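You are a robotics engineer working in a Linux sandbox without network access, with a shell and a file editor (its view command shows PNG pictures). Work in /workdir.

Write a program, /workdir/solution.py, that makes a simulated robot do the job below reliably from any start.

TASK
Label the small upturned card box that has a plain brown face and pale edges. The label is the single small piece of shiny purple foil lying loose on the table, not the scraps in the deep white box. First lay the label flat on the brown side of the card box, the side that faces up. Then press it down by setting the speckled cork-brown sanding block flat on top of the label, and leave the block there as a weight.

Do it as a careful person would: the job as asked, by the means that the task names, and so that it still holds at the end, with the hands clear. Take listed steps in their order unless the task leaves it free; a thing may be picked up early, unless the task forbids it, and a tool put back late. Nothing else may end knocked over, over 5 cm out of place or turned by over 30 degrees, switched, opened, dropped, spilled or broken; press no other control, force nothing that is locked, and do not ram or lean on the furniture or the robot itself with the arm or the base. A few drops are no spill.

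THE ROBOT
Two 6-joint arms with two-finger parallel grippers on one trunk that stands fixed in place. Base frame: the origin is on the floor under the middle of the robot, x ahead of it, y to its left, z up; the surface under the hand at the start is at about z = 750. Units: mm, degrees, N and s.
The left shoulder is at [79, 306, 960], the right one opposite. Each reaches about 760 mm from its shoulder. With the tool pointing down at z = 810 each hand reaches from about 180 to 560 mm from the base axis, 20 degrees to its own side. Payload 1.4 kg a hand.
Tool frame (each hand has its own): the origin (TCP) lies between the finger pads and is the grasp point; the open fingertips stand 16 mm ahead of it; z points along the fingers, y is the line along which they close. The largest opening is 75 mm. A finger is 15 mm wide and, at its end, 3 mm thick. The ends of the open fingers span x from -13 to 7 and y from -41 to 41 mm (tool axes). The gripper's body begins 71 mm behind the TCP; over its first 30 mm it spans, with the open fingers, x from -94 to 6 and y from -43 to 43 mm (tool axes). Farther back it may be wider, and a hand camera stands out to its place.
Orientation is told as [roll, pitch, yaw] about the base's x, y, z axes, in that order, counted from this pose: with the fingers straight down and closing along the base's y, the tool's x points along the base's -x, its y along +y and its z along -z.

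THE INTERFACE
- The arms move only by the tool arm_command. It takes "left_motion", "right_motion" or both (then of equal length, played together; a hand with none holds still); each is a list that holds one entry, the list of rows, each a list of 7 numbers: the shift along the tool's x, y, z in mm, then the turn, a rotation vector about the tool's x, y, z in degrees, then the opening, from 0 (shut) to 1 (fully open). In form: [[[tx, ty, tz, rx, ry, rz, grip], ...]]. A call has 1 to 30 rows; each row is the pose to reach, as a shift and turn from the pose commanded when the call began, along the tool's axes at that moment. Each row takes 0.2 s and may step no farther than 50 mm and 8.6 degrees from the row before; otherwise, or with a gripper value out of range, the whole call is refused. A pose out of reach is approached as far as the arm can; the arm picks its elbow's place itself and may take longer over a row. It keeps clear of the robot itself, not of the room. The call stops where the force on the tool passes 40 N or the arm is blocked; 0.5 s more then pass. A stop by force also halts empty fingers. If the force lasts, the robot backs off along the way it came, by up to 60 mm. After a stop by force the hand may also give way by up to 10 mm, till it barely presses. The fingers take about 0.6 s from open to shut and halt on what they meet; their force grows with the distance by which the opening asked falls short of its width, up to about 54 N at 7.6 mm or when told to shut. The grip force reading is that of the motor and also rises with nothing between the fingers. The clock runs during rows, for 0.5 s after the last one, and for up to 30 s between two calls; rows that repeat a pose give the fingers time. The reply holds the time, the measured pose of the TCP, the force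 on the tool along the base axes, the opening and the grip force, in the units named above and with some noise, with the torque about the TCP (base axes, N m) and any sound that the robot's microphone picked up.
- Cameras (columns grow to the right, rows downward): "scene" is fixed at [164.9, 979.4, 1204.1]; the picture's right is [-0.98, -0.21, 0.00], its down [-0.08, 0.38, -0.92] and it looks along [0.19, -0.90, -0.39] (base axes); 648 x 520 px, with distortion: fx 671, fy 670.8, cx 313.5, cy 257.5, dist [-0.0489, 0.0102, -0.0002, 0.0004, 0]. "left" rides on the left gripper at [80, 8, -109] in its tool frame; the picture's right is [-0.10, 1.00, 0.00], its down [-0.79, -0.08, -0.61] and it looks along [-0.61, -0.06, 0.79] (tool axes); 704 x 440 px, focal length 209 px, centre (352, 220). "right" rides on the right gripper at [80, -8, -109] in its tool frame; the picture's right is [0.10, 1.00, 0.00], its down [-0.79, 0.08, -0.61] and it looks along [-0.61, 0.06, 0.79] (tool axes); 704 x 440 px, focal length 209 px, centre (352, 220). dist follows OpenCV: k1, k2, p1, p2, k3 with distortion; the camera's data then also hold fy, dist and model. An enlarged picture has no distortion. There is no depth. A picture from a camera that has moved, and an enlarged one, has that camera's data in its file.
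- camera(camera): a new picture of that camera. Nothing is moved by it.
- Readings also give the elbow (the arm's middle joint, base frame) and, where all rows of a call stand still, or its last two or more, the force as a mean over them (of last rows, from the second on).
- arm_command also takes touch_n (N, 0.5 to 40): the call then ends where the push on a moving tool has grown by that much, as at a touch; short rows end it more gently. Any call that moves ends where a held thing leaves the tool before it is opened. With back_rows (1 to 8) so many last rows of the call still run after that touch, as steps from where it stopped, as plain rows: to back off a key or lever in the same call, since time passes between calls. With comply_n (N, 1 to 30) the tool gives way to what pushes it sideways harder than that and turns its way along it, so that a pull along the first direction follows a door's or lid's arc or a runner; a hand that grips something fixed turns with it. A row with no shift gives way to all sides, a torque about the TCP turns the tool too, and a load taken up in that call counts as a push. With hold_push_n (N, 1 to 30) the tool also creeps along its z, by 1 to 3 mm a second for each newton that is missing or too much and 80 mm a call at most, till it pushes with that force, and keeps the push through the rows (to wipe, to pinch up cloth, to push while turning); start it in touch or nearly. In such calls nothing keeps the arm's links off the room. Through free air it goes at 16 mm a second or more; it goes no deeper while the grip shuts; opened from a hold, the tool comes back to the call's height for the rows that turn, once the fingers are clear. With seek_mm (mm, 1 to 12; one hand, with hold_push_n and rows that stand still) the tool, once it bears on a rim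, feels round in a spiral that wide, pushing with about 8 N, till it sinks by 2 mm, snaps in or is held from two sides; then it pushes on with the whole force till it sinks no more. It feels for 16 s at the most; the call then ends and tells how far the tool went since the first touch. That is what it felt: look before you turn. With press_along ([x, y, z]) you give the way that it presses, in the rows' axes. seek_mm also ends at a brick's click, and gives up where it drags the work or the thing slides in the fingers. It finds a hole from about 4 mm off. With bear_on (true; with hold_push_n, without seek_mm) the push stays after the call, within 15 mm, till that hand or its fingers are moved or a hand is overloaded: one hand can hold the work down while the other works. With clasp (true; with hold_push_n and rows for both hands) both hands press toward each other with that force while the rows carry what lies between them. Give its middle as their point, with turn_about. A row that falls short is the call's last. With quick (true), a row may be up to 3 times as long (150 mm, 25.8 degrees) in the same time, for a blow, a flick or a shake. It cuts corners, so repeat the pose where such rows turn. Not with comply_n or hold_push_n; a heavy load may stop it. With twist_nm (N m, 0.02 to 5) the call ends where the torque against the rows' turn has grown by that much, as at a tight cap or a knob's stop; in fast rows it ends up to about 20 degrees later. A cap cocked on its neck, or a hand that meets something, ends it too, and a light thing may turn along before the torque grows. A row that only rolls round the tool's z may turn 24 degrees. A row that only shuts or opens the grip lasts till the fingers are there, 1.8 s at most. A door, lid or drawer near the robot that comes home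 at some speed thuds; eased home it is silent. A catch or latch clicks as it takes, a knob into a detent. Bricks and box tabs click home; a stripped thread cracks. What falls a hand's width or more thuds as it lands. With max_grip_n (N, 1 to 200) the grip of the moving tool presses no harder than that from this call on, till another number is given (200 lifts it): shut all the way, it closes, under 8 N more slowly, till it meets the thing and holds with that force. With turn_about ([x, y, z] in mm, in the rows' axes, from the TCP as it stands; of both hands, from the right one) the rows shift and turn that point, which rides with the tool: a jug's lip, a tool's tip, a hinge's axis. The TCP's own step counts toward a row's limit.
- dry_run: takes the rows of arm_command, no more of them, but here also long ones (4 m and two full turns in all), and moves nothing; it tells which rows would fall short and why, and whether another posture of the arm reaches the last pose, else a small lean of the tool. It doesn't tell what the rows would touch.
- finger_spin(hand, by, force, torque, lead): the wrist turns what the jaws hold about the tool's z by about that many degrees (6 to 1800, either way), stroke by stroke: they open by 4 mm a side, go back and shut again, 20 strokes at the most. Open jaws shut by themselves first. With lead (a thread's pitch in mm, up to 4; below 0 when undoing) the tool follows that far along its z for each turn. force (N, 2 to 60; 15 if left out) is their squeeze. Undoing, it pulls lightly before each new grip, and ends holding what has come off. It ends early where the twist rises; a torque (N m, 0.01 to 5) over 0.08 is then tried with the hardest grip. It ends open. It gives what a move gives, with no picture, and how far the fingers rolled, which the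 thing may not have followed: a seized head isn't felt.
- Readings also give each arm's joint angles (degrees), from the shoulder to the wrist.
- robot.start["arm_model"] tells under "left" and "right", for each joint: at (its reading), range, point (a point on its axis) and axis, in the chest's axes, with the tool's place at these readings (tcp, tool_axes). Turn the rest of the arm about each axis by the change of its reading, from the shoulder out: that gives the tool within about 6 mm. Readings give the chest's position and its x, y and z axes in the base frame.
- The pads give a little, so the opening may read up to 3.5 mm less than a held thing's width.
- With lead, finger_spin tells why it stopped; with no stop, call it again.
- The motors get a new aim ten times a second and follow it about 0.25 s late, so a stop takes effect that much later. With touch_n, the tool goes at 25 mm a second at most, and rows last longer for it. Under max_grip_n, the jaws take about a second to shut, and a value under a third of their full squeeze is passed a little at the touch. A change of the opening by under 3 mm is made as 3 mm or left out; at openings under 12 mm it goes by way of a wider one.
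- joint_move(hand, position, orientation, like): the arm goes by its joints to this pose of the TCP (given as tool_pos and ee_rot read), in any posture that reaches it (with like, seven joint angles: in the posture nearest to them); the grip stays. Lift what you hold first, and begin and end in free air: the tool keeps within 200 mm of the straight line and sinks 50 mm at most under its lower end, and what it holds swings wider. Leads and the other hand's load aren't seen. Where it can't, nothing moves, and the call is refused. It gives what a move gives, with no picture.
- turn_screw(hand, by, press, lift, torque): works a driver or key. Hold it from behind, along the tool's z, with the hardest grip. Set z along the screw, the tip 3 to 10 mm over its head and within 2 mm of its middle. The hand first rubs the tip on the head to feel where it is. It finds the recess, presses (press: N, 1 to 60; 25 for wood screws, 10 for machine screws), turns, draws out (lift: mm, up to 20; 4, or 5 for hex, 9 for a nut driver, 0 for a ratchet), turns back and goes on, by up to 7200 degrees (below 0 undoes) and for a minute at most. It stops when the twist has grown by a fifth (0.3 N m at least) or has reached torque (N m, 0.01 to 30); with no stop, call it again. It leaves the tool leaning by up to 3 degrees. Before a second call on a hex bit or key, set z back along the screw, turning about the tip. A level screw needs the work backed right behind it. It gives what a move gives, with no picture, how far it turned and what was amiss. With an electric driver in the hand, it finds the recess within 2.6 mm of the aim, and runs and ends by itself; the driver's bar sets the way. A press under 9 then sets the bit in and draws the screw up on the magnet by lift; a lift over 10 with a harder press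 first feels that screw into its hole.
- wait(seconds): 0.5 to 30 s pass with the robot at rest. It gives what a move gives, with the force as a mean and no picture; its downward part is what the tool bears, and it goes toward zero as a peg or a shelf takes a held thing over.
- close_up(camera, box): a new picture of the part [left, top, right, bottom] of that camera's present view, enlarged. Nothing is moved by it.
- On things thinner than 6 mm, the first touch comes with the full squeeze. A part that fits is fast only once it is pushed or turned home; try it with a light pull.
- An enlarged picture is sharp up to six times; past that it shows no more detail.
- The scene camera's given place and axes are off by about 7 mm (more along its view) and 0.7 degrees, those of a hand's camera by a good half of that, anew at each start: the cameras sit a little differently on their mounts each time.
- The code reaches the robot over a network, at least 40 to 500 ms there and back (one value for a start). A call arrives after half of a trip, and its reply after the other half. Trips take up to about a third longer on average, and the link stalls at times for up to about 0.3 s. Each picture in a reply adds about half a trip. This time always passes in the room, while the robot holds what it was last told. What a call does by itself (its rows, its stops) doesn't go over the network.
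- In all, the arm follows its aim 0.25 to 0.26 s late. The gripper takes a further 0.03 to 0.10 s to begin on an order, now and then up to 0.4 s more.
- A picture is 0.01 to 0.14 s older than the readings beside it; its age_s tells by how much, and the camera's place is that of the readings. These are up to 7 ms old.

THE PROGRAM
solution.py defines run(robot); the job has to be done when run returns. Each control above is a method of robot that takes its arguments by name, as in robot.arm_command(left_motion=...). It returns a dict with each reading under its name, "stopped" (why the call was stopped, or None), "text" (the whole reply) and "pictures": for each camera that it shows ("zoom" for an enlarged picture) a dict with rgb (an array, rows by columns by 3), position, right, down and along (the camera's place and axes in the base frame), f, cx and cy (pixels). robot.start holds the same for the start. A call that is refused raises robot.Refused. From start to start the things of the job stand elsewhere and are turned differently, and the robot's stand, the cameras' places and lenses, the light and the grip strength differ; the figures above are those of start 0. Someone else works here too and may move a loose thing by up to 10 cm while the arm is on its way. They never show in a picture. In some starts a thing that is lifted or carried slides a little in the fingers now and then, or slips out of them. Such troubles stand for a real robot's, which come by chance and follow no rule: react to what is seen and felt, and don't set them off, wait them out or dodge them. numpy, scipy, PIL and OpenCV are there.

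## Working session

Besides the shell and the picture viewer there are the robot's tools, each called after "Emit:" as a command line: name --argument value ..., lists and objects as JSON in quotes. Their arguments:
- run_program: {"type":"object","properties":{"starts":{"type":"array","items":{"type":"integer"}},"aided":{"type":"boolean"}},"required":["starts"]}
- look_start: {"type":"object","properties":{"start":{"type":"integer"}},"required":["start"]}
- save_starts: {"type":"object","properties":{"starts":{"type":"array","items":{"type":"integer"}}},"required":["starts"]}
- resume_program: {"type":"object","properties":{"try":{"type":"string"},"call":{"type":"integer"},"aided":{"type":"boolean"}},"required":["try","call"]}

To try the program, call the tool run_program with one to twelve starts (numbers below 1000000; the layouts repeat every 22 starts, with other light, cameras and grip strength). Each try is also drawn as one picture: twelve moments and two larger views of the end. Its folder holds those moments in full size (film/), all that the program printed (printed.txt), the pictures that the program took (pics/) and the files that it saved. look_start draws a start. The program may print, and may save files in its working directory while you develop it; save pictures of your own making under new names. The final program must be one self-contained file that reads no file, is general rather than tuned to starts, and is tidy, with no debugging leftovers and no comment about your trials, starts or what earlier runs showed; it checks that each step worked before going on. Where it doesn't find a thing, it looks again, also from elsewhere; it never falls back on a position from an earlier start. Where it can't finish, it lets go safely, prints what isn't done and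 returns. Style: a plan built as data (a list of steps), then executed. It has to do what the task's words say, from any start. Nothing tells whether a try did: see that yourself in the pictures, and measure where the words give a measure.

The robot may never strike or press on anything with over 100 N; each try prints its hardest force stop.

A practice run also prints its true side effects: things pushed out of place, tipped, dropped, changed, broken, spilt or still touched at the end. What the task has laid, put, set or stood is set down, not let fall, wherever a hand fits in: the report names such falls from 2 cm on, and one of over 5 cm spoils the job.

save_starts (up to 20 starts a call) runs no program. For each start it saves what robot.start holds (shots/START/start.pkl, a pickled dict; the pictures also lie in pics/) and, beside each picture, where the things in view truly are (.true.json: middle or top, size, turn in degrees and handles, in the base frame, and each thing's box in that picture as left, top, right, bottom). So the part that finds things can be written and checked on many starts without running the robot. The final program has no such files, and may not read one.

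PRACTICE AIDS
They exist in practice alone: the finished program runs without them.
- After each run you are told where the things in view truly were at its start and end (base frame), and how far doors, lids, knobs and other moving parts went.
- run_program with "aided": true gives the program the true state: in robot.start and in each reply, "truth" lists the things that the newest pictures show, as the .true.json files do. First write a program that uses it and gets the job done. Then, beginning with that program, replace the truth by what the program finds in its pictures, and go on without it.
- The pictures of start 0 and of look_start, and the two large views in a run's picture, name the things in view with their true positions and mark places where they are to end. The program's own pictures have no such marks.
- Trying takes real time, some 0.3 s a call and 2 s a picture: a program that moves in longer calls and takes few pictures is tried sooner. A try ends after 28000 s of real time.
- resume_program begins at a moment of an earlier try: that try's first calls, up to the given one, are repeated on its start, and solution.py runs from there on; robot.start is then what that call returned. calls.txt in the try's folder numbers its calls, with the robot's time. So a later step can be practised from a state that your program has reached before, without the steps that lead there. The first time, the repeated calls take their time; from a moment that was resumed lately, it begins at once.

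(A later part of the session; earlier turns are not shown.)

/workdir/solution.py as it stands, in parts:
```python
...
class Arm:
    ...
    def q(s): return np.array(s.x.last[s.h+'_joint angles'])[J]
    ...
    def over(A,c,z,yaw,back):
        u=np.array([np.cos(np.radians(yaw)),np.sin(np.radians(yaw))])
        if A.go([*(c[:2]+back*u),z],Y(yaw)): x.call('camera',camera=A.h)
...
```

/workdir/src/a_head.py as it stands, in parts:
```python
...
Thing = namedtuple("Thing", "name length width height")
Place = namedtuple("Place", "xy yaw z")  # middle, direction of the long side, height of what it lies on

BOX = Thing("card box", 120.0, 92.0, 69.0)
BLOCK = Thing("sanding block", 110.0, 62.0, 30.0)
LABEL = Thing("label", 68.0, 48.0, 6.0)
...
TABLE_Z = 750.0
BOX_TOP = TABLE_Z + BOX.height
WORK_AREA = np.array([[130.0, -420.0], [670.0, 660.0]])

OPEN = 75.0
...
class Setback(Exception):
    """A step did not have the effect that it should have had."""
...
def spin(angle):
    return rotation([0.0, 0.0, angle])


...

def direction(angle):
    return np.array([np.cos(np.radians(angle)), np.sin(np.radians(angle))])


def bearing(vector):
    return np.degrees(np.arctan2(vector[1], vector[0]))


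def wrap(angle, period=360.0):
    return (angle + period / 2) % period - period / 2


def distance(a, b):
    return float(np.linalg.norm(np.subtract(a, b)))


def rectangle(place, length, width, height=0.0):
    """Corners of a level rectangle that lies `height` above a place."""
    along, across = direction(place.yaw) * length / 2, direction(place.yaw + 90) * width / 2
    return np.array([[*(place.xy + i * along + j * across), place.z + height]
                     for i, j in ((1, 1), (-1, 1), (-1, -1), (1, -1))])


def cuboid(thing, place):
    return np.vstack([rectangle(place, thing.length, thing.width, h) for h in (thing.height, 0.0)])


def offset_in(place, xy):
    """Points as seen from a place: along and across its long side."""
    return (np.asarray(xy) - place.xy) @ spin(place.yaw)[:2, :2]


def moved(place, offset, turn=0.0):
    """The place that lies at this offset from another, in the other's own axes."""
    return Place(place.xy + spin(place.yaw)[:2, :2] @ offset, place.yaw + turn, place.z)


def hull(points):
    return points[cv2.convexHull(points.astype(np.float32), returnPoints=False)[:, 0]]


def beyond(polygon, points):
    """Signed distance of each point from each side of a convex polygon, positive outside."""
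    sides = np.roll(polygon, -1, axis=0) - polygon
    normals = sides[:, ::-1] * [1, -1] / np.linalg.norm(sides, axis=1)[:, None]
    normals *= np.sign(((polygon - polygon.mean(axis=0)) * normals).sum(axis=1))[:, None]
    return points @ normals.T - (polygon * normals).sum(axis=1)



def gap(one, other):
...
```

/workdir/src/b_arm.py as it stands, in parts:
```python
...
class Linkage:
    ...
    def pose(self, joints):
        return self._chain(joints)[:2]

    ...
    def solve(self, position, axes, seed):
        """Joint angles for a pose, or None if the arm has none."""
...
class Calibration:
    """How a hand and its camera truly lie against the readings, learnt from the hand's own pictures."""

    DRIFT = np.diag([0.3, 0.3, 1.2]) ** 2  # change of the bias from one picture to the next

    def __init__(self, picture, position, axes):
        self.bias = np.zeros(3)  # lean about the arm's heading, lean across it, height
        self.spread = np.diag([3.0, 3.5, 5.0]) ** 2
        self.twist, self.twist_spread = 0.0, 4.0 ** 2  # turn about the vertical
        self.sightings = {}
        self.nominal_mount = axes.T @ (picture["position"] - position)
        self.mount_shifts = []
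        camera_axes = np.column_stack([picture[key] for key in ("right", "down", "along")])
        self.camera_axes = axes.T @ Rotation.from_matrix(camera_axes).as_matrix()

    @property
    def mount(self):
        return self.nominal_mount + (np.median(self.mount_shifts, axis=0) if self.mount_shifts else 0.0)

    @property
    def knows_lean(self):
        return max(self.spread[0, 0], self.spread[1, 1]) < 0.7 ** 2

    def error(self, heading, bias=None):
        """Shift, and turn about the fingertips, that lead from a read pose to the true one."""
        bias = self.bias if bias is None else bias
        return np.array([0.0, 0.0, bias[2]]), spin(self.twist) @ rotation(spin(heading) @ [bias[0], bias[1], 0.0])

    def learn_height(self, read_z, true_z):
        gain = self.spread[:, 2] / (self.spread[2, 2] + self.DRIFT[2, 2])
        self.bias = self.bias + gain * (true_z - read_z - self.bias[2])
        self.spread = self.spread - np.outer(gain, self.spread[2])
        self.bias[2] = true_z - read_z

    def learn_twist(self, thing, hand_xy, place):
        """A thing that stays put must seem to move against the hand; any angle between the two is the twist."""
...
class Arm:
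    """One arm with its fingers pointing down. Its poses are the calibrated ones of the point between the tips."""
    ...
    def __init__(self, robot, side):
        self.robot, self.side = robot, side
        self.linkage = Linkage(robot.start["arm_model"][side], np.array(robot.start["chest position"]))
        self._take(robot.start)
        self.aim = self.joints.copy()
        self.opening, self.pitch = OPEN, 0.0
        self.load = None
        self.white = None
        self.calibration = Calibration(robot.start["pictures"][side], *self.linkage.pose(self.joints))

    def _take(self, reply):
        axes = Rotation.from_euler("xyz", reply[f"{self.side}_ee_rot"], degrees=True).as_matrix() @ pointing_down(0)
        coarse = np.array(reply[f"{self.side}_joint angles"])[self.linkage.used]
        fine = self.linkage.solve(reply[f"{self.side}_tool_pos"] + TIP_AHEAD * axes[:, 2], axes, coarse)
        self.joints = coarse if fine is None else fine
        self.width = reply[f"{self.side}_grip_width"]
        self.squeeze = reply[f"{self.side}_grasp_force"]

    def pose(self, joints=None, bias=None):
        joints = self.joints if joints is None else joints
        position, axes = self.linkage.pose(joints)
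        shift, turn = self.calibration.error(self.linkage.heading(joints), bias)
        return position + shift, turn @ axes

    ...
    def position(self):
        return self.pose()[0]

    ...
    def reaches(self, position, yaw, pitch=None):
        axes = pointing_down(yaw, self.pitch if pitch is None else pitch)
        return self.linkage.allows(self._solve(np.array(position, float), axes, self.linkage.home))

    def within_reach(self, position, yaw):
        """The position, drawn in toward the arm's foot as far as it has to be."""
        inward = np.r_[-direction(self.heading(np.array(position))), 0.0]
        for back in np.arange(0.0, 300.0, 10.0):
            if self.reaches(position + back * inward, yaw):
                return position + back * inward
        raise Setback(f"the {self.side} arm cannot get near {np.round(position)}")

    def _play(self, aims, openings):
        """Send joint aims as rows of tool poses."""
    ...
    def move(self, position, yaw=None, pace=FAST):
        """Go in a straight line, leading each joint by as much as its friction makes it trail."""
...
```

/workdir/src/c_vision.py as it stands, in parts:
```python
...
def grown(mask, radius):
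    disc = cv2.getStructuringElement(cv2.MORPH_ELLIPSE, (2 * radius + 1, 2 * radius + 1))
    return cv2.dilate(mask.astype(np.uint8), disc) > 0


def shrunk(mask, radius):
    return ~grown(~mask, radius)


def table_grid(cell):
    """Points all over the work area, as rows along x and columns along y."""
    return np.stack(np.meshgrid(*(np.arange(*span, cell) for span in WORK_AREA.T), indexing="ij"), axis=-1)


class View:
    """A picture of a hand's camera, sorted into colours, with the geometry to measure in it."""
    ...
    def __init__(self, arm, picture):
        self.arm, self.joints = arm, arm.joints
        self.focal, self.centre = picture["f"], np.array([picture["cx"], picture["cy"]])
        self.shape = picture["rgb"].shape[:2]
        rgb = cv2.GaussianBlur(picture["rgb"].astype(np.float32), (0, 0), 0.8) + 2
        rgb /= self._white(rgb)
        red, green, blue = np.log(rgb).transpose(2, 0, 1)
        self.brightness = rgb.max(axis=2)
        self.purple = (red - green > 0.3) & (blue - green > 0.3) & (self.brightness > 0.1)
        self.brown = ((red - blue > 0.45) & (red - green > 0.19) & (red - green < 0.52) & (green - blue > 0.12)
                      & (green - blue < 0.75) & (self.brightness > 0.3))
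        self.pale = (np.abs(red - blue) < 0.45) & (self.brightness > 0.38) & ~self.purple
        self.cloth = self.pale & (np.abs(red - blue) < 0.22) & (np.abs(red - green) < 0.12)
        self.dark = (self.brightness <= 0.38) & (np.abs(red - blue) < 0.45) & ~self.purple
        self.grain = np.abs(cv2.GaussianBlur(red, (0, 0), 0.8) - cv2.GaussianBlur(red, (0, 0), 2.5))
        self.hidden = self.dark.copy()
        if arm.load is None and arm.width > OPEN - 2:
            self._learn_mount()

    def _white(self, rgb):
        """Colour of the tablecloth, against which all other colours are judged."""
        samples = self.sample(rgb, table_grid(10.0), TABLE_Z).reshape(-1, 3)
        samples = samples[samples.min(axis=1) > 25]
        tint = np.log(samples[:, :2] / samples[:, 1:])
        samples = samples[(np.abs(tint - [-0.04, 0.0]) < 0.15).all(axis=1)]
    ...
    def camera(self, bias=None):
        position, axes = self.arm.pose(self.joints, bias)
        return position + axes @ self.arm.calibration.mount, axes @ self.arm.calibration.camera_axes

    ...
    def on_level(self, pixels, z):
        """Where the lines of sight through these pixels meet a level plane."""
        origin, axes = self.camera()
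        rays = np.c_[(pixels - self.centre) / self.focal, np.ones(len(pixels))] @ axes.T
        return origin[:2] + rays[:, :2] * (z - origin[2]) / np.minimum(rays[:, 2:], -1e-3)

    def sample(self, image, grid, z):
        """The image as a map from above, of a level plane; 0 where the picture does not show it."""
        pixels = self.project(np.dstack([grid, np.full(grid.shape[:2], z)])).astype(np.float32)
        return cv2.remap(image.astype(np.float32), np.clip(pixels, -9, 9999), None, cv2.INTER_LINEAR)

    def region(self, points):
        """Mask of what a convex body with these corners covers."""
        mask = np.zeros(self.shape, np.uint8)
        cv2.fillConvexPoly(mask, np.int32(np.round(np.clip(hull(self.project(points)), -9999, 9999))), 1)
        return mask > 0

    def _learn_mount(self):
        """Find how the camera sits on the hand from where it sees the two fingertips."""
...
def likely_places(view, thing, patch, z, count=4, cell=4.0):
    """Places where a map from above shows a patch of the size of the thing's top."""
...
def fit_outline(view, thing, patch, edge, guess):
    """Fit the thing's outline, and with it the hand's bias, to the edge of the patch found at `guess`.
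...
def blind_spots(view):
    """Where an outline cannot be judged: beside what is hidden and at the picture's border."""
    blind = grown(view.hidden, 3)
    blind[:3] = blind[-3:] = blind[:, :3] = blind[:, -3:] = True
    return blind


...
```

```bash
cd /workdir && wc -l src/*.py && grep -n "def " src/b_arm.py src/c_vision.py | cut -c1-110
```

```text
  105 src/a_head.py
  239 src/b_arm.py
  246 src/c_vision.py
  590 total
src/b_arm.py:8:    def __init__(self, model, chest):
src/b_arm.py:19:    def _chain(self, joints):
src/b_arm.py:27:    def pose(self, joints):
src/b_arm.py:30:    def heading(self, joints):
src/b_arm.py:34:    def solve(self, position, axes, seed):
src/b_arm.py:47:    def allows(self, joints):
src/b_arm.py:57:    def __init__(self, picture, position, axes):
src/b_arm.py:68:    def mount(self):
src/b_arm.py:72:    def knows_lean(self):
src/b_arm.py:75:    def error(self, heading, bias=None):
src/b_arm.py:80:    def learn_height(self, read_z, true_z):
src/b_arm.py:86:    def learn_twist(self, thing, hand_xy, place):
src/b_arm.py:112:    def __init__(self, robot, side):
src/b_arm.py:122:    def _take(self, reply):
src/b_arm.py:130:    def pose(self, joints=None, bias=None):
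src/b_arm.py:137:    def position(self):
src/b_arm.py:141:    def yaw(self):
src/b_arm.py:145:    def heading(self, position):
src/b_arm.py:148:    def _unwound(self, position, yaw):
src/b_arm.py:152:    def _solve(self, position, axes, seed):
src/b_arm.py:159:    def reaches(self, position, yaw, pitch=None):
src/b_arm.py:163:    def within_reach(self, position, yaw):
src/b_arm.py:171:    def _play(self, aims, openings):
src/b_arm.py:187:    def move(self, position, yaw=None, pace=FAST):
src/b_arm.py:208:    def settle(self, position, yaw, pace=SLOW, within=1.0):
src/b_arm.py:216:    def touch_down(self, xy, yaw, expected_z, press=3.5, search=12.0):
src/b_arm.py:224:    def ease(self):
src/b_arm.py:229:    def grip(self, opening, step=4.0):
src/b_arm.py:234:    def look(self):
src/c_vision.py:3:def grown(mask, radius):
src/c_vision.py:8:def shrunk(mask, radius):
src/c_vision.py:12:def table_grid(cell):
src/c_vision.py:22:    def __init__(self, arm, picture):
src/c_vision.py:41:    def _white(self, rgb):
src/c_vision.py:51:    def camera(self, bias=None):
src/c_vision.py:55:    def project(self, points, bias=None):
src/c_vision.py:60:    def on_level(self, pixels, z):
src/c_vision.py:66:    def sample(self, image, grid, z):
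src/c_vision.py:71:    def region(self, points):
src/c_vision.py:77:    def _learn_mount(self):
src/c_vision.py:94:    def _fingertip(self, near, reach=26, zoom=4):
src/c_vision.py:112:def outline_points(thing, place):
src/c_vision.py:119:def likely_places(view, thing, patch, z, count=4, cell=4.0):
src/c_vision.py:143:def fit_outline(view, thing, patch, edge, guess):
src/c_vision.py:160:    def outline(state):
src/c_vision.py:163:    def misfit(state, chosen):
src/c_vision.py:197:def blind_spots(view):
src/c_vision.py:204:def find_solid(view, thing, z=TABLE_Z, expected=None):
src/c_vision.py:227:def find_label(view, z):
```

```bash
cd /workdir && python3 - <<'E'
def sub(f,a,b):
    s=open(f).read(); assert s.count(a)==1,(f,a,s.count(a)); open(f,'w').write(s.replace(a,b))
h='src/a_head.py'
sub(h,'''.sum(axis=1)



def gap''','''.sum(axis=1)


def gap''')
sub(h,'''BOX = Thing(''','''Hold = namedtuple("Hold", "offset turn below")  # a thing's place as seen from the fingertips that hold it

BOX = Thing(''')
sub(h,'''lies on

Hold''','''lies on
Hold''')
sub(h,'''WORK_AREA =''','''TRAVEL_Z = BOX_TOP + 45.0
WORK_AREA =''')
sub(h,'''def hull(points):''','''def held_place(hand, hold):
    return moved(hand, hold.offset, hold.turn)._replace(z=hand.z - hold.below)


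def hand_place(place, hold, near_yaw):
    """Where the fingertips are when they hold a thing at this place; of the two yaws, the nearer one."""
    yaw = near_yaw + wrap(place.yaw - hold.turn - near_yaw, 180)
    return moved(Place(place.xy, yaw, place.z + hold.below), np.negative(hold.offset))


def above(place, height=0.0):
    return np.array([*place.xy, place.z + height])


def hull(points):''')
a='src/b_arm.py'
sub(a,'''        self.load = None
''','''        self.load, self.hold = None, None
''')
sub(a,'''    def heading(self, position):
        return bearing(position[:2]''','''    @property
    def place(self):
        return Place(self.position[:2], self.yaw, self.position[2])

    def heading(self, position):
        return bearing(position[:2]''')
s=open(a).read()
i=s.index('    def settle(')
s=s[:i]+'''    def rise(self):
        """Go up to where the hand and its load pass over the box."""
        here = self.place
        if here.z < TRAVEL_Z - 6:
            self.move(self.within_reach([*here.xy, TRAVEL_Z], here.yaw), pace=self.CARRY)

    def travel(self, position, yaw, pitch=None):
        """Rise, then go as near as the arm can to a position at the height of travel or over it."""
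        self.rise()
        self.pitch = self.pitch if pitch is None else pitch
        goal = self.within_reach([*position[:2], max(position[2], TRAVEL_Z)], yaw)
        self.move(goal, yaw, self.FAST if self.load is None else self.CARRY)

    def settle(self, position, yaw, pace=SLOW, within=1.0):
        """Move, then correct until the readings agree."""
        self.move(position, yaw, pace)
        for _ in range(3):
            if distance(self.position[:2], position[:2]) < within and abs(self.position[2] - position[2]) < 3:
                break
            self.move(position, yaw, self.SLOW)

    def touch_down(self, hand, press, search=10.0):
        """Sink until the tips stay `press` mm above their aim; tell whether that came near the expected height."""
        for depth in np.arange(press, press + search, 2.5):
            self.move(above(hand, -depth), hand.yaw, self.CREEP)
            if self.position[2] - (hand.z - depth) > press:
                return self.position[2] < hand.z + search
        return False

    def ease(self):
        """Take the push off what the tool bears on, and stay."""
        lead = np.clip(self.aim - self.joints - self.SAG, -self.FRICTION, self.FRICTION)
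        self._play([self.joints + self.SAG + lead], [self.opening])

    def grip(self, opening, step=4.0):
        count = max(1, int(abs(opening - self.opening) / step))
        openings = [*np.linspace(self.opening, opening, count + 1)[1:], opening]
        self._play([self.aim] * len(openings), openings)

    def let_go(self):
        self.grip(OPEN)
        self.load, self.hold = None, None

    def look(self):
        reply = self.robot.camera(camera=self.side)
        self._take(reply)
        return View(self, reply["pictures"][self.side])


'''
open(a,'w').write(s)
v='src/c_vision.py'
sub(v,'''        self.hidden = self.dark.copy()
        if arm.load is None and arm.width > OPEN - 2:
            self._learn_mount()
''','''        self.hidden = self.dark.copy()
        if arm.load is None and arm.width > OPEN - 2:
            self._learn_mount()

    def hide_load(self):
        """Leave out of account the part of the picture that the held thing covers."""
        covered = self.region(cuboid(self.arm.load, held_place(self.arm.place, self.arm.hold)))
        self.hidden |= grown(covered, 8)
''')
s=open(v).read()
i=s.index('def blind_spots(')
s=s[:i]+'''def blind_spots(view):
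    """Where an outline cannot be judged: beside what is hidden or purple, and at the picture's border."""
    blind = grown(view.hidden | view.purple, 3)
    blind[:3] = blind[-3:] = blind[:, :3] = blind[:, -3:] = True
    return blind


def fit_solid(view, thing, z, expected=None):
    """The best fit of the box or the block, or None. Where it is expected, a smaller part of its outline will do."""
    patch = grown(shrunk(view.brown & ~view.hidden, 1), 1)
    edge = grown(view.pale, 3) & ~blind_spots(view)
    fit = expected and fit_outline(view, thing, patch, edge, expected)
    if fit and fit.support > 0.3 and fit.doubt < 0.25 * fit.support:
        return fit
    fits = [fit_outline(view, thing, patch, edge, guess) for guess in likely_places(view, thing, patch, z)]
    fits = [fit for fit in fits if fit and fit.support > 0.6 and fit.doubt < 0.25]
    return max(fits, key=lambda fit: fit.support - fit.doubt, default=None)


def find_solid(view, thing, expected=None):
    """The place of the box or the block on the table, or None. The hand's calibration learns from it."""
    fit = fit_solid(view, thing, TABLE_Z, expected)
    if fit is None:
        return None
    calibration, hand_xy = view.arm.calibration, view.arm.pose(view.joints)[0][:2]
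    calibration.bias, calibration.spread = fit.bias, fit.spread
    twist = calibration.twist
    if fit.support > 0.6:
        calibration.learn_twist(thing, hand_xy, fit.place)
    twist = calibration.twist - twist
    return Place(hand_xy + spin(twist)[:2, :2] @ (fit.place.xy - hand_xy), fit.place.yaw + twist, fit.place.z)


Sheet = namedtuple("Sheet", "place length width outline")


def purple_patches(view):
    """Outlines of the purple patches that lie by themselves; scraps among other foils are passed over."""
    purple = view.purple & ~view.hidden
    count, labels = cv2.connectedComponents(grown(purple, 3).astype(np.uint8))
    for index in np.flatnonzero(np.bincount(labels[purple], minlength=count) >= 40):
        patch = (labels == index) & purple
        ring = grown(patch, 9) & ~grown(patch, 4) & ~view.hidden
        if ring.any() and (view.pale | view.brown)[ring].mean() > 0.8:
            yield hull(np.argwhere(patch)[:, ::-1]).astype(float)


def sheet_on(view, pixels, z):
    """The sheet that has this outline in the picture, if it lies at the height z."""
    outline = view.on_level(pixels, z + LABEL.height)
    middle, sides, yaw = cv2.minAreaRect(outline.astype(np.float32))
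    place = Place(np.array(middle), yaw + (90 if sides[1] > sides[0] else 0), z)
    return Sheet(place, max(sides), min(sides), outline)


def lies_on(box, xy, margin=0.0):
    return bool((np.abs(offset_in(box, xy)) < [BOX.length / 2 - margin, BOX.width / 2 - margin]).all())


def find_label(view, box):
    """The purple sheet on the box or on the table, or None."""
    sheets = []
    for pixels in purple_patches(view):
        sheet = sheet_on(view, pixels, BOX_TOP)
        if box is None or not lies_on(box, sheet.place.xy):
            sheet = sheet_on(view, pixels, TABLE_Z)
        if 20 < sheet.length < 1.5 * LABEL.length and (np.clip(sheet.place.xy, *WORK_AREA) == sheet.place.xy).all():
            sheets.append(sheet)
    return max(sheets, key=lambda sheet: sheet.length * sheet.width, default=None)


def label_hold(view):
    """How the label lies between the fingertips, or None if it is not there."""
    arm = view.arm
    hand = arm.place
    near = view.region(cuboid(LABEL._replace(length=90.0, width=100.0), moved(hand, (0.0, 0.0), 90.0)))
    pixels = np.argwhere(view.purple & near)[:, ::-1]
    if len(pixels) < 200:
        return None
    extent = offset_in(hand, sheet_on(view, hull(pixels).astype(float), hand.z).outline)
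    low, high = extent.min(axis=0), extent.max(axis=0)
    if high[1] - low[1] < arm.width - 9 or not low[0] < 0 < high[0]:
        return None
    return Hold(np.array([(low[0] + high[0]) / 2, 0.0]), 90.0, 0.0)


def block_hold(view):
    """How the block lies in the fingers, or None if they are empty."""
    arm = view.arm
    if abs(arm.width - (BLOCK.width - 2)) > 5:
        return None
    expected = held_place(arm.place, arm.hold)
    fit = fit_solid(view, BLOCK, expected.z, expected)
    if fit is None or distance(fit.place.xy, expected.xy) > 30:
        return arm.hold
    return arm.hold._replace(offset=np.array([offset_in(arm.place, fit.place.xy)[0], 0.0]))


'''
open(v,'w').write(s)
E
cat > src/d_job.py <<'E'
# ---------------------------------------------------------------- handling

Grasp = namedtuple("Grasp", "hold hover opening within press measure")

GRASPS = {
    # The foil keeps any sharp crease, so it is only bowed a little, along its length.
    LABEL: Grasp(Hold((0.0, 0.0), 90.0, 0.0), hover=20.0, opening=63.0, within=0.8, press=3.0, measure=label_hold),
    BLOCK: Grasp(Hold((4.0, 0.0), 0.0, 10.0), hover=34.0, opening=50.0, within=2.0, press=7.0, measure=block_hold),
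}
Way = namedtuple("Way", "cost yaw pitch")

PITCHES = np.arange(0.0, 25.0, 3.0)
EASY_PITCH = 12.0
HAND_PLAN = (37.0, 105.0, 148.0)  # the open hand at the height of the box: middle ahead of the tips, length, width
PARKING = {"left": (260.0, 340.0, 975.0), "right": (260.0, -330.0, 975.0)}
VANTAGE_POINTS = {"left": [(330.0, 230.0), (310.0, 420.0), (300.0, 60.0), (410.0, 300.0), (230.0, 250.0)],
                  "right": [(320.0, -80.0), (330.0, -240.0), (230.0, -120.0)]}
VANTAGE_Z = 950.0


class Job:
    """The two arms, what is known of the three things, and the moves that the steps are made of."""

    def __init__(self, robot):
        self.left, self.right = Arm(robot, "left"), Arm(robot, "right")
        self.places = {}
        self.origins = {}  # where each thing was first seen on the table
        self.views = []
        self.parked = set()
        for arm in (self.right, self.left):
            self.note(View(arm, robot.start["pictures"][arm.side]))

    # looking

    def note(self, view):
        """Take in what a picture shows; tell the places of the things in it that are not held."""
        arm, seen = view.arm, {}
        if arm.load is not None:
            self.check_load(view)
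            view.hide_load()
        for thing in (BOX, BLOCK):
            if thing is not arm.load:
                seen[thing] = find_solid(view, thing, self.places.get(thing))
        if arm.load is not LABEL:
            sheet = find_label(view, seen[BOX] or self.places.get(BOX))
            seen[LABEL] = sheet and sheet.place
        seen = {thing: place for thing, place in seen.items() if place}
        self.places.update(seen)
        self.views = [*self.views[-3:], view]
        return seen

    def check_load(self, view):
        arm, thing = view.arm, view.arm.load
        hold = GRASPS[thing].measure(view)
        if hold is None:
            arm.let_go()
            raise Setback(f"the {thing.name} is not in the hand")
        arm.hold = hold

    def look(self, arm):
        return self.note(arm.look())

    def use(self, arm):
        """Get the other hand out of the way."""
        self.park(self.right if arm is self.left else self.left)
        self.parked.discard(arm)
        return arm

    def park(self, arm):
        if arm not in self.parked:
            x, y, z = PARKING[arm.side]
            arm.travel([*arm.position[:2], z], arm.yaw)
            arm.travel([x, y, z], 0.0, None if arm.load else 0.0)
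            self.parked.add(arm)

    def locate(self, thing):
        """The thing's last known place; if there is none, both hands search the table."""
        for arm in (self.left, self.right):
            for xy in VANTAGE_POINTS[arm.side]:
                if thing in self.places:
                    break
                self.use(arm).travel([*xy, VANTAGE_Z], arm.heading(np.array(xy)), None if arm.load else 0.0)
                self.look(arm)
        if thing not in self.places:
            raise Setback(f"the {thing.name} is nowhere to be seen")
        return self.places[thing]

    def inspect(self, arm, thing, yaw=None):
        """Measure a thing's place from right above it, or from beside it if the block in the hand is in the way."""
        for _ in range(3):
            place = self.locate(thing)
            stand = Place(place.xy, arm.heading(place.xy) if yaw is None else yaw, place.z + thing.height)
            sides = (-110.0, 110.0) if arm.load is BLOCK else (0.0,)
            stand = min((moved(stand, (25.0, side)) for side in sides), key=lambda stand: stand.xy.sum())
            self.use(arm).travel(above(stand, 70.0), stand.yaw, None if arm.load else 0.0)
            seen = self.look(arm).get(thing)
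            if seen is None:
                del self.places[thing]
            elif distance(seen.xy, place.xy) < 45:
                return seen
        raise Setback(f"the {thing.name} is not where it seemed to be")

    # reaching

    def way_to(self, arm, place, hold, hover, pitches=PITCHES):
        """The yaw and pitch that suit the hand best at a place, or None if it cannot get there."""
        ways, heading, box = [], arm.heading(place.xy), self.places.get(BOX)
        first = hand_place(place, hold, heading).yaw
        for yaw in (first, first + 180):
            hand = hand_place(place, hold, yaw)
            ahead, *sides = HAND_PLAN
            if box and place.z < BOX_TOP and gap(rectangle(moved(hand, (ahead, 0.0)), *sides)[:, :2],
                                                 rectangle(box, BOX.length, BOX.width)[:, :2]) < 0:
                continue
            for pitch in pitches:
                if all(arm.reaches(above(hand, height), yaw, pitch) for height in (hover, -10.0)):
                    ways.append(Way(pitch + abs(wrap(yaw - heading + 15)) / 100, yaw, pitch))
                    break
        return min(ways, default=None)

    def way_to_pick(self, arm, thing):
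        return self.way_to(arm, self.locate(thing), GRASPS[thing].hold, GRASPS[thing].hover)

    def pick(self, arm, thing):
        """Take a thing from where it lies, lift it and see that it is held."""
        grasp, place = GRASPS[thing], self.inspect(arm, thing)
        way = self.way_to_pick(arm, thing)
        if way is None:
            raise Setback(f"the {arm.side} hand cannot get at the {thing.name}")
        hand = hand_place(place, grasp.hold, way.yaw)
        arm.travel(above(hand), hand.yaw, way.pitch)
        arm.settle(above(hand, grasp.hover), hand.yaw, arm.CARRY, within=4.0)
        for _ in range(5):
            seen = self.look(arm).get(thing)
            if seen is None or distance(seen.xy, place.xy) > 25 or abs(wrap(seen.yaw - place.yaw, 180)) > 20:
                raise Setback(f"the {thing.name} has gone from under the hand")
            hand = hand_place(seen, grasp.hold, hand.yaw)
            if distance(hand.xy, arm.position[:2]) < 4 and abs(wrap(hand.yaw - arm.yaw)) < 3:
                break
            arm.settle(above(hand, grasp.hover), hand.yaw, within=2.0)
        else:
            raise Setback(f"the hand does not come to rest over the {thing.name}")
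        arm.settle(above(hand, thing.height + 6 - grasp.hold.below), hand.yaw, arm.CREEP, grasp.within)
        if grasp.hold.below:
            arm.move(above(hand), hand.yaw, arm.SLOW)
            if arm.position[2] > hand.z + 6:
                raise Setback(f"the fingers met something beside the {thing.name}")
        elif arm.touch_down(hand, grasp.press):
            arm.calibration.learn_height(arm.linkage.pose(arm.joints)[0][2], hand.z)
        else:
            raise Setback(f"the fingers did not find the surface beside the {thing.name}")
        arm.grip(grasp.opening)
        arm.load, arm.hold = thing, grasp.hold._replace(below=arm.position[2] - seen.z)
        self.origins.setdefault(thing, self.places.pop(thing))
        self.places.pop(thing, None)
        arm.move(above(arm.place, 20.0), pace=arm.CREEP)
        arm.rise()
        self.look(arm)

    def way_to_put(self, arm, place):
        way = self.way_to(arm, place, arm.hold, 25.0, [arm.pitch])
        if way is None:
            raise Setback(f"the {arm.side} hand cannot bring the {arm.load.name} to {np.round(place.xy)}")
        return way

    def put(self, arm, place, yaw):
        """Lower the held thing until it rests at a place, let go and lift the hand away."""
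        thing, hand = arm.load, hand_place(place, arm.hold, yaw)
        if distance(arm.position[:2], hand.xy) > 60:
            arm.travel(above(hand), hand.yaw)
        arm.settle(above(hand, 22.0), hand.yaw, within=2.0)
        self.check_load(arm.look())
        hand = hand_place(place, arm.hold, yaw)
        if not arm.touch_down(hand, GRASPS[thing].press):
            raise Setback(f"the {thing.name} did not come to rest at the height of its place")
        arm.ease()
        arm.let_go()
        self.places[thing] = place
        arm.move(above(arm.place, thing.height + 8), pace=arm.CREEP)
        arm.rise()

    def free_place(self, arm, reachers):
        """A place for the held thing on bare cloth, well on the table, that these arms reach."""
        thing, cell = arm.load, 5.0
        grid = table_grid(cell)
        bare = np.any([view.sample(view.cloth & ~view.hidden, grid, TABLE_Z) > 0.5 for view in self.views], axis=0)
        room = cell * cv2.distanceTransform(grown(shrunk(grown(bare, 1), 2), 1).astype(np.uint8), cv2.DIST_L2, 5)
        known = np.array([place.xy for place in (*self.origins.values(), *self.places.values())])
        on_table = (grid[..., 0] > known[:, 0].min()) & (grid[..., 1] > known[:, 1].min()) \
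            & (grid[..., 1] < known[:, 1].max() + 1)
        far = np.max([np.linalg.norm(grid - other.linkage.foot, axis=-1) for other in reachers], axis=0)
        merit = np.where(on_table & (room > thing.length / 2 + 10),
                         np.minimum(room, 90.0) - 0.5 * np.maximum(far - 440, 0), -np.inf)
        for _ in range(12):
            index = np.unravel_index(merit.argmax(), merit.shape)
            if merit[index] == -np.inf:
                break
            yaw = np.mean([other.heading(grid[index]) for other in reachers])
            place = Place(grid[index], yaw + arm.hold.turn, TABLE_Z)
            if self.way_to(arm, place, arm.hold, 25.0, [arm.pitch]) and all(
                    self.way_to(other, place, GRASPS[thing].hold, GRASPS[thing].hover, [0.0, EASY_PITCH])
                    for other in reachers if other is not arm):
                return place
            merit[np.linalg.norm(grid - grid[index], axis=-1) < 20] = -np.inf
        raise Setback(f"there is no free place on the table for the {thing.name}")

    def put_aside(self, arm, reachers):
        """Set what a hand holds on the table."""
        if arm.load is not None:
            self.use(arm).rise()
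            self.look(arm)
            place = self.free_place(arm, reachers)
            self.put(arm, place, self.way_to_put(arm, place).yaw)

    def label_is_laid(self):
        label, box = self.places.get(LABEL), self.places.get(BOX)
        return bool(label and box and label.z == BOX_TOP and lies_on(box, label.xy, margin=28.0))


# ---------------------------------------------------------------- the steps

def find_box(job):
    job.inspect(job.left, BOX)


def bring_near(job, thing):
    """If a thing lies too far off for the left hand, the right one sets it down between the two."""
    job.put_aside(job.left, [job.left])
    if job.right.load is None:
        left, right = (job.way_to_pick(arm, thing) for arm in (job.left, job.right))
        if left and left.pitch <= max(EASY_PITCH, right.pitch if right else np.inf):
            return
        if right is None:
            job.inspect(min(job.left, job.right, key=lambda arm: distance(arm.linkage.foot, job.places[thing].xy)),
                        thing)
            raise Setback(f"neither hand can get at the {thing.name}")
        job.pick(job.right, thing)
    job.put_aside(job.right, [job.left, job.right])
    job.inspect(job.right, thing)


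def pick_up(job, thing):
    job.pick(job.left, thing)


def lay_label(job):
    arm = job.left
    box = job.locate(BOX)
    yaw = job.way_to_put(arm, box._replace(z=BOX_TOP)).yaw
    box = job.inspect(arm, BOX, yaw)
    job.put(arm, box._replace(z=BOX_TOP), yaw)
    job.inspect(arm, LABEL, yaw)
    if not job.label_is_laid():
        raise Setback("the label does not lie on the middle of the box")


def weigh_down(job):
    arm = job.left
    yaw = job.way_to_put(arm, job.places[LABEL]).yaw
    job.inspect(arm, BOX, yaw)
    if not job.label_is_laid():
        raise Setback("the label no longer lies on the box")
    job.put(arm, job.places[LABEL], yaw)
    job.look(arm)


def clear_hands(job):
    job.park(job.left)
    job.park(job.right)


Step = namedtuple("Step", "name action arguments ready")

PLAN = [
    Step("find the card box", find_box, (), lambda job: True),
    Step("bring the label within reach", bring_near, (LABEL,), lambda job: True),
    Step("pick up the label", pick_up, (LABEL,), lambda job: job.left.load is None and job.fresh),
    Step("lay the label on the box", lay_label, (), lambda job: job.left.load is LABEL),
    Step("bring the sanding block within reach", bring_near, (BLOCK,), Job.label_is_laid),
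    Step("pick up the sanding block", pick_up, (BLOCK,), lambda job: job.left.load is None and job.fresh),
    Step("set the block on the label", weigh_down, (), lambda job: job.left.load is BLOCK and job.label_is_laid()),
    Step("take the hands clear", clear_hands, (), lambda job: True),
]
MOST_SETBACKS = 10


def run(robot):
    job, index, setbacks = Job(robot), 0, 0
    job.fresh = True
    while index < len(PLAN):
        step = PLAN[index]
        try:
            step.action(job, *step.arguments)
            index += 1
            job.fresh = True
        except (Setback, robot.Refused) as trouble:
            print(f"{step.name}: {trouble}")
            setbacks += 1
            job.fresh = False
            if setbacks > MOST_SETBACKS:
                print("Not done:", "; ".join(step.name for step in PLAN[index:]))
                return
            while not PLAN[index].ready(job):
                index -= 1
    print("Done: the label lies on the box, under the sanding block.")
E
cat > tools/dev.py <<'E'


# ================= DEV WRAPPER =================
import pickle, time, traceback
np.set_printoptions(precision=1, suppress=True, linewidth=220, sign=' ')
_L = open('dev.txt', 'w'); _LOG = []; _VIEWS = []; _S = dict(truth={}, t=0, n=0)
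def _p(*a):
    print('%3d %5.1f' % (_S['n'], _S['t']), *a, file=_L, flush=True)
def _truth(o):
    for t in o.get('truth') or []:
        if t['name'] == 'offcut of foil' and t['centre'][2] > 900 and t['centre'][0] > 380 and t['centre'][1] < -100: continue
        for k, th in (('offcut of foil', LABEL), ('upturned card box', BOX), ('sanding block', BLOCK)):
            if t['name'] == k: _S['truth'][th] = t
def _tr(th):
    t = _S['truth'].get(th)
    if not t: return ''
    if th is LABEL:
        c = t.get('own_corners') or t.get('corners') or []
        return 'foil%s z%s open%s' % (t['centre'], [round(q[2]) for q in c], t.get('lies_open'))
    return '%s%s y%s ft%s' % (th.name[:4], t['centre'], t.get('yaw'), t.get('foot_top_z'))
class _Robot:
    def __init__(s, r): s.r = r; s.start = r.start; s.Refused = r.Refused; _truth(r.start); _LOG.append(dict(r.start))
    def __getattr__(s, n):
        def f(**k):
            o = getattr(s.r, n)(**k); _S['n'] += 1; _S['t'] = o.get('t', 0); _truth(o); _S['last'] = o
            _LOG.append({**o, 'call': (n, k)}); return o
        return f
def _wrap(cls, name, after):
    f = getattr(cls, name) if not isinstance(cls, dict) else cls[name]
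    def g(*a, **k):
        r = f(*a, **k); after(r, *a, **k); return r
    if isinstance(cls, dict): cls[name] = g
    else: setattr(cls, name, g)
def _F(a): return np.array(_S['last'][a.side + '_ft_force'])
_wrap(Arm, 'move', lambda r, a, p, yaw=None, pace=36: _p(a.side[0], 'move', np.array(p, float), 'y%.0f p%.0f v%d' % (a.yaw, a.pitch, pace), 'err', a.position - p, 'dy%.1f' % (0 if yaw is None else wrap(a.yaw - yaw)), 'F', _F(a), 'w%.1f' % a.width, _tr(a.load) if a.load else ''))
_wrap(Arm, 'grip', lambda r, a, o, *x: _p(a.side[0], 'grip', o, 'w', a.width, 'f', a.squeeze, a.position, _tr(LABEL), _tr(BLOCK)))
_wrap(Calibration, 'learn_height', lambda r, c, a, b: _p('   learn_height', c.bias))
_fo = fit_outline
def _note(r, job, view):
    a = view.arm; c = a.calibration; s = ''
    for th, pl in r.items():
        t = _S['truth'].get(th)
        s += ' %s' % th.name[:4] + (str(np.r_[pl.xy - t['centre'][:2], wrap(pl.yaw - t.get('yaw', 28) - (90 if th is BOX else 0), 180)]) if t else '@' + str(np.r_[pl.xy, pl.yaw])) + ('^' if pl.z > 760 else '')
    _p(a.side[0], 'LOOK', s, '| b', c.bias, 'sd', np.sqrt(np.diag(c.spread)), 'tw%.1f' % c.twist, 'm', c.mount - c.nominal_mount, len(c.mount_shifts), ('hold %s %.1f' % (np.array(a.hold.offset), a.hold.below)) if a.hold else '')
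_wrap(Job, 'note', _note)
_vi = View.__init__
def _vinit(v, arm, pic):
    import copy
    c = arm.calibration
    _VIEWS.append(dict(n=_S['n'], side=arm.side, pic=pic, joints=arm.joints.copy(), width=arm.width, pitch=arm.pitch, load=arm.load and arm.load.name, hold=arm.hold and tuple(arm.hold), white=arm.white,
                       cal={k: copy.deepcopy(x) for k, x in c.__dict__.items() if k != 'sightings'}, truth={k.name: x for k, x in _S['truth'].items()},
                       places={k.name: tuple(x) for k, x in _S['job'].places.items()} if 'job' in _S else {}))
    _vi(v, arm, pic)
View.__init__ = _vinit
_ji = Job.__init__
def _jinit(j, r):
    _ji(j, r); _S['job'] = j
Job.__init__ = _jinit
def _step(s):
    def act(job, *a):
        _p('=====', s.name)
        try: s.action(job, *a)
        except Exception as e:
            _p('!!!!!', repr(e)); raise
    return s._replace(action=act)
PLAN[:] = [_step(s) for s in PLAN]
_run = run
def run(robot):
    try: _run(_Robot(robot))
    except Exception: traceback.print_exc(); _p(traceback.format_exc())
    finally:
        _p('END', _tr(LABEL), _tr(BOX), _tr(BLOCK))
        pickle.dump(dict(start={k: v for k, v in _LOG[0].items()}, views=_VIEWS, log=[{k: v for k, v in o.items() if k != 'pictures'} for o in _LOG]), open('dev.pkl', 'wb'))
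E
cat > tools/build.sh <<'E'
#!/bin/sh
cd /workdir
cat src/a_head.py src/b_arm.py src/c_vision.py src/d_job.py > solution.py
[ "$1" = dev ] && cat tools/dev.py $2 >> solution.py
python3 -m py_compile solution.py && wc -l solution.py
E
chmod +x tools/build.sh; tools/build.sh dev
```

```text
1057 solution.py
```

Emit:
run_program --starts '[0]' --aided true

```text
start 0: the program ran to its end; ended at 9 s after 4 calls; force stops 0; side effects: none; picture: runs/008_start0/film.png
truly, at the start (base frame, mm): offcut of foil middle [325.0, 205.0, 754.0], its own corners [[283.0, 211.0, 761.0], [306.0, 169.0, 754.0], [367.0, 200.0, 756.0], [342.0, 241.0, 760.0]], 100% lying open; upturned card box middle [425.0, 447.0, 784.0], turned -60.0 degrees; sanding block middle [284.0, 40.0, 765.0], turned -77.0 degrees; free end of the tape middle [283.0, -178.0, 828.0], slid to 0.0 (shut 0.0, open 45.0); tape roll middle [367.0, -176.0, 808.0], turned to 0.0 degrees (shut 0.0, open 360.0); red tape dispenser middle [355.0, -176.0, 798.0], turned -89.0 degrees; wooden box middle [319.0, 630.0, 846.0], turned 159.0 degrees; swivel lid middle [498.0, 343.0, 780.0], turned to 128.7 degrees (shut 0.0, open 135.0); swivel lid middle [323.0, 646.0, 851.0], turned to -0.0 degrees (shut 0.0, open 135.0); wooden pot middle [440.0, 188.0, 758.0], turned -50.0 degrees; wooden pot middle [498.0, 278.0, 761.0], turned -80.0 degrees; wooden box middle [500.0, 255.0, 763.0], turned -86.0 degrees; swivel lid middle [256.0, 662.0, 810.0], turned to -0.0 degrees (shut 0.0, open 135.0); small patterned box middle [332.0, -247.0, 758.0], turned -92.0 degrees; swivel lid middle [447.0, 656.0, 866.0], turned to -0.0 degrees (shut 0.0, open 135.0); wooden pot middle [552.0, -77.0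, 780.0], turned -95.0 degrees
truly, at the end (base frame, mm): offcut of foil middle [325.0, 205.0, 754.0], its own corners [[283.0, 211.0, 761.0], [306.0, 169.0, 754.0], [367.0, 200.0, 756.0], [342.0, 241.0, 760.0]], 100% lying open; upturned card box middle [425.0, 447.0, 784.0], turned -60.0 degrees; sanding block middle [284.0, 40.0, 765.0], turned -77.0 degrees; swivel lid middle [498.0, 343.0, 780.0], turned to 128.7 degrees (shut 0.0, open 135.0); swivel lid middle [447.0, 656.0, 866.0], turned to -0.0 degrees (shut 0.0, open 135.0); wooden box middle [447.0, 656.0, 849.0], turned -157.0 degrees; swivel lid middle [538.0, 632.0, 833.0], turned to 0.0 degrees (shut 0.0, open 135.0); wooden box middle [538.0, 632.0, 816.0], turned 178.0 degrees; free end of the tape middle [283.0, -178.0, 828.0], slid to 0.0 (shut 0.0, open 45.0); red gift box lid middle [336.0, -366.0, 783.0], turned -93.0 degrees; wooden box middle [319.0, 630.0, 846.0], turned 159.0 degrees; swivel lid middle [323.0, 646.0, 851.0], turned to -0.0 degrees (shut 0.0, open 135.0); wooden pot middle [498.0, 278.0, 761.0], turned -80.0 degrees; swivel lid middle [436.0, 690.0, 833.0], turned to -0.0 degrees (shut 0.0, open 135.0); wrapped parcel middle [685.0, 431.0, 834.0], turned -89.0 degrees; wooden box middle [436.0, 690.0, 816.0], turned 14.0 degrees
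truly, parts that move: free end of the tape slides from 0 (shut) to 45 (open) mm: 0 at the start, 0 to 0 on the way, 0 at the end; tape roll turns from 0 (shut) to 360 (open) degrees: 0 at the start, 0 to 0 on the way, 0 at the end; swivel lid turns from 0 (shut) to 135 (open) degrees: 128.7 at the start, 128.7 to 128.7 on the way, 128.7 at the end; swivel lid turns from 0 (shut) to 135 (open) degrees: -0 at the start, -0 to -0 on the way, -0 at the end; swivel lid turns from 0 (shut) to 135 (open) degrees: -0 at the start, -0 to -0 on the way, -0 at the end; swivel lid turns from 0 (shut) to 135 (open) degrees: -0 at the start, -0 to -0 on the way, -0 at the end; swivel lid turns from 0 (shut) to 135 (open) degrees: 128.7 at the start, 128.7 to 128.7 on the way, 128.7 at the end; swivel lid turns from 0 (shut) to 135 (open) degrees: 0 at the start, 0 to 0 on the way, 0 at the end
Traceback (most recent call last):
  File "solution.py", line 1053, in run
    try: _run(_Robot(robot))
         ~~~~^^^^^^^^^^^^^^^
  File "solution.py", line 972, in run
    step.action(job, *step.arguments)
    ~~~~~~~~~~~^^^^^^^^^^^^^^^^^^^^^^
  File "solution.py", line 1046, in act
    try: s.action(job, *a)
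         ~~~~~~~~^^^^^^^^^
  File "solution.py", line 902, in find_box
    job.inspect(job.left, BOX)
    ~~~~~~~~~~~^^^^^^^^^^^^^^^
  File "solution.py", line 775, in inspect
    seen = self.look(arm).get(thing)
           ~~~~~~~~~^^^^^
  File "solution.py", line 740, in look
    return self.note(arm.look())
                     ~~~~~~~~^^
  File "solution.py", line 377, in look
    self._take(reply)
    ~~~~~~~~~~^^^^^^^
  File "solution.py", line 243, in _take
    axes = Rotation.from_euler("xyz", reply[f"{self.side}_ee_rot"], degrees=True).as_matrix() @ pointing_down(0)
                                      ~~~~~^^^^^^^^^^^^^^^^^^^^^^^
KeyError: 'left_ee_rot'
```

```bash
cd /workdir && cat > tools/ed.py <<'E'
def sub(f,a,b):
    f='/workdir/src/'+{'a':'a_head','b':'b_arm','c':'c_vision','d':'d_job'}[f]+'.py'
    s=open(f).read(); assert s.count(a)==1,(f,a,s.count(a)); open(f,'w').write(s.replace(a,b))
def between(f,a,b,new):
    f='/workdir/src/'+{'a':'a_head','b':'b_arm','c':'c_vision','d':'d_job'}[f]+'.py'
    s=open(f).read(); assert s.count(a)==1,(f,a,s.count(a)); i=s.index(a); j=len(s) if b is None else s.index(b,i+1); open(f,'w').write(s[:i]+new+s[j:])
E
PYTHONPATH=tools python3 - <<'E'
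from ed import *
sub('b','''        reply = self.robot.camera(camera=self.side)
        self._take(reply)
        return View(self, reply["pictures"][self.side])
''','''        """A picture of the hand's camera, whose place also tells where the arm has come to rest."""
        picture = self.robot.camera(camera=self.side)["pictures"][self.side]
        axes = axes_of(picture) @ self.calibration.camera_axes.T
        self._read(picture["position"] - axes @ self.calibration.nominal_mount, axes, self.joints)
        return View(self, picture)
''')
sub('b','''        camera_axes = np.column_stack([picture[key] for key in ("right", "down", "along")])
        self.camera_axes = axes.T @ Rotation.from_matrix(camera_axes).as_matrix()
''','''        self.camera_axes = axes.T @ axes_of(picture)
''')
between('b','        coarse = np.array(reply','        self.width =','''        self._read(reply[f"{self.side}_tool_pos"] + TIP_AHEAD * axes[:, 2], axes,
                   np.array(reply[f"{self.side}_joint angles"])[self.linkage.used])
''')
sub('b','''    def _take(self, reply):''','''    def _read(self, position, axes, coarse):
        fine = self.linkage.solve(position, axes, coarse)
        self.joints = coarse if fine is None else fine

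    def _take(self, reply):''')
sub('a','''def direction(angle):''','''def axes_of(picture):
    return Rotation.from_matrix(np.column_stack([picture[key] for key in ("right", "down", "along")])).as_matrix()


def direction(angle):''')
E
tools/build.sh dev; cat runs/008_start0/dev.txt
```

```text
1065 solution.py
  0   0.0 r LOOK  card[-16.8  22.    3. ] sand[  0.9  12.7   2.7] labe[-6.1 15.8  0.4] | b [ 2.7  4.5  4. ] sd [ 0.4  0.4  2.4] tw0.0 m [ 3.  -0.9  1. ] 1 
  0   0.0 l LOOK  card[ 2.3  2.8  0.6] sand[ 4.  -3.3  0.6] labe[ 2.5 -1.1  1.5] | b [-2.7 -1.8  4.5] sd [ 0.7  0.6  2.6] tw0.0 m [-1.6  3.4 -5. ] 1 
  0   0.0 ===== find the card box
  1   2.1 r move [ 271.6   31.8  975. ] y0 p0 v36 err [-0.4  0.9  0.7] dy0.0 F [ 0.2 -0.7 -1.7] w74.9 
  2   6.2 r move [ 260. -330.  975.] y0 p0 v36 err [-0.  -1.1 -1.9] dy0.2 F [-2.4  1.2 -1.9] w74.9 
  3   8.6 l move [ 450.4  459.2  889. ] y22 p0 v36 err [-0.7 -0.4  0.1] dy0.1 F [-6.8 -1.8 -1.2] w74.9 
  4   0.0 !!!!! KeyError('left_ee_rot')
  4   0.0 Traceback (most recent call last):
  File "solution.py", line 1053, in run
    try: _run(_Robot(robot))
         ~~~~^^^^^^^^^^^^^^^
  File "solution.py", line 972, in run
    step.action(job, *step.arguments)
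    ~~~~~~~~~~~^^^^^^^^^^^^^^^^^^^^^^
  File "solution.py", line 1046, in act
    try: s.action(job, *a)
         ~~~~~~~~^^^^^^^^^
  File "solution.py", line 902, in find_box
    job.inspect(job.left, BOX)
    ~~~~~~~~~~~^^^^^^^^^^^^^^^
  File "solution.py", line 775, in inspect
    seen = self.look(arm).get(thing)
           ~~~~~~~~~^^^^^
  File "solution.py", line 740, in look
    return self.note(arm.look())
                     ~~~~~~~~^^
  File "solution.py", line 377, in look
    self._take(reply)
    ~~~~~~~~~~^^^^^^^
  File "solution.py", line 243, in _take
    axes = Rotation.from_euler("xyz", reply[f"{self.side}_ee_rot"], degrees=True).as_matrix() @ pointing_down(0)
                                      ~~~~~^^^^^^^^^^^^^^^^^^^^^^^
KeyError: 'left_ee_rot'

  4   0.0 END foil[325.0, 205.0, 754.0] z[761, 754, 756, 760] open1.0 card[425.0, 447.0, 784.0] y-60.0 ft[750.0, 819.0] sand[284.0, 40.0, 765.0] y-77.0 ft[750.0, 780.0]
```

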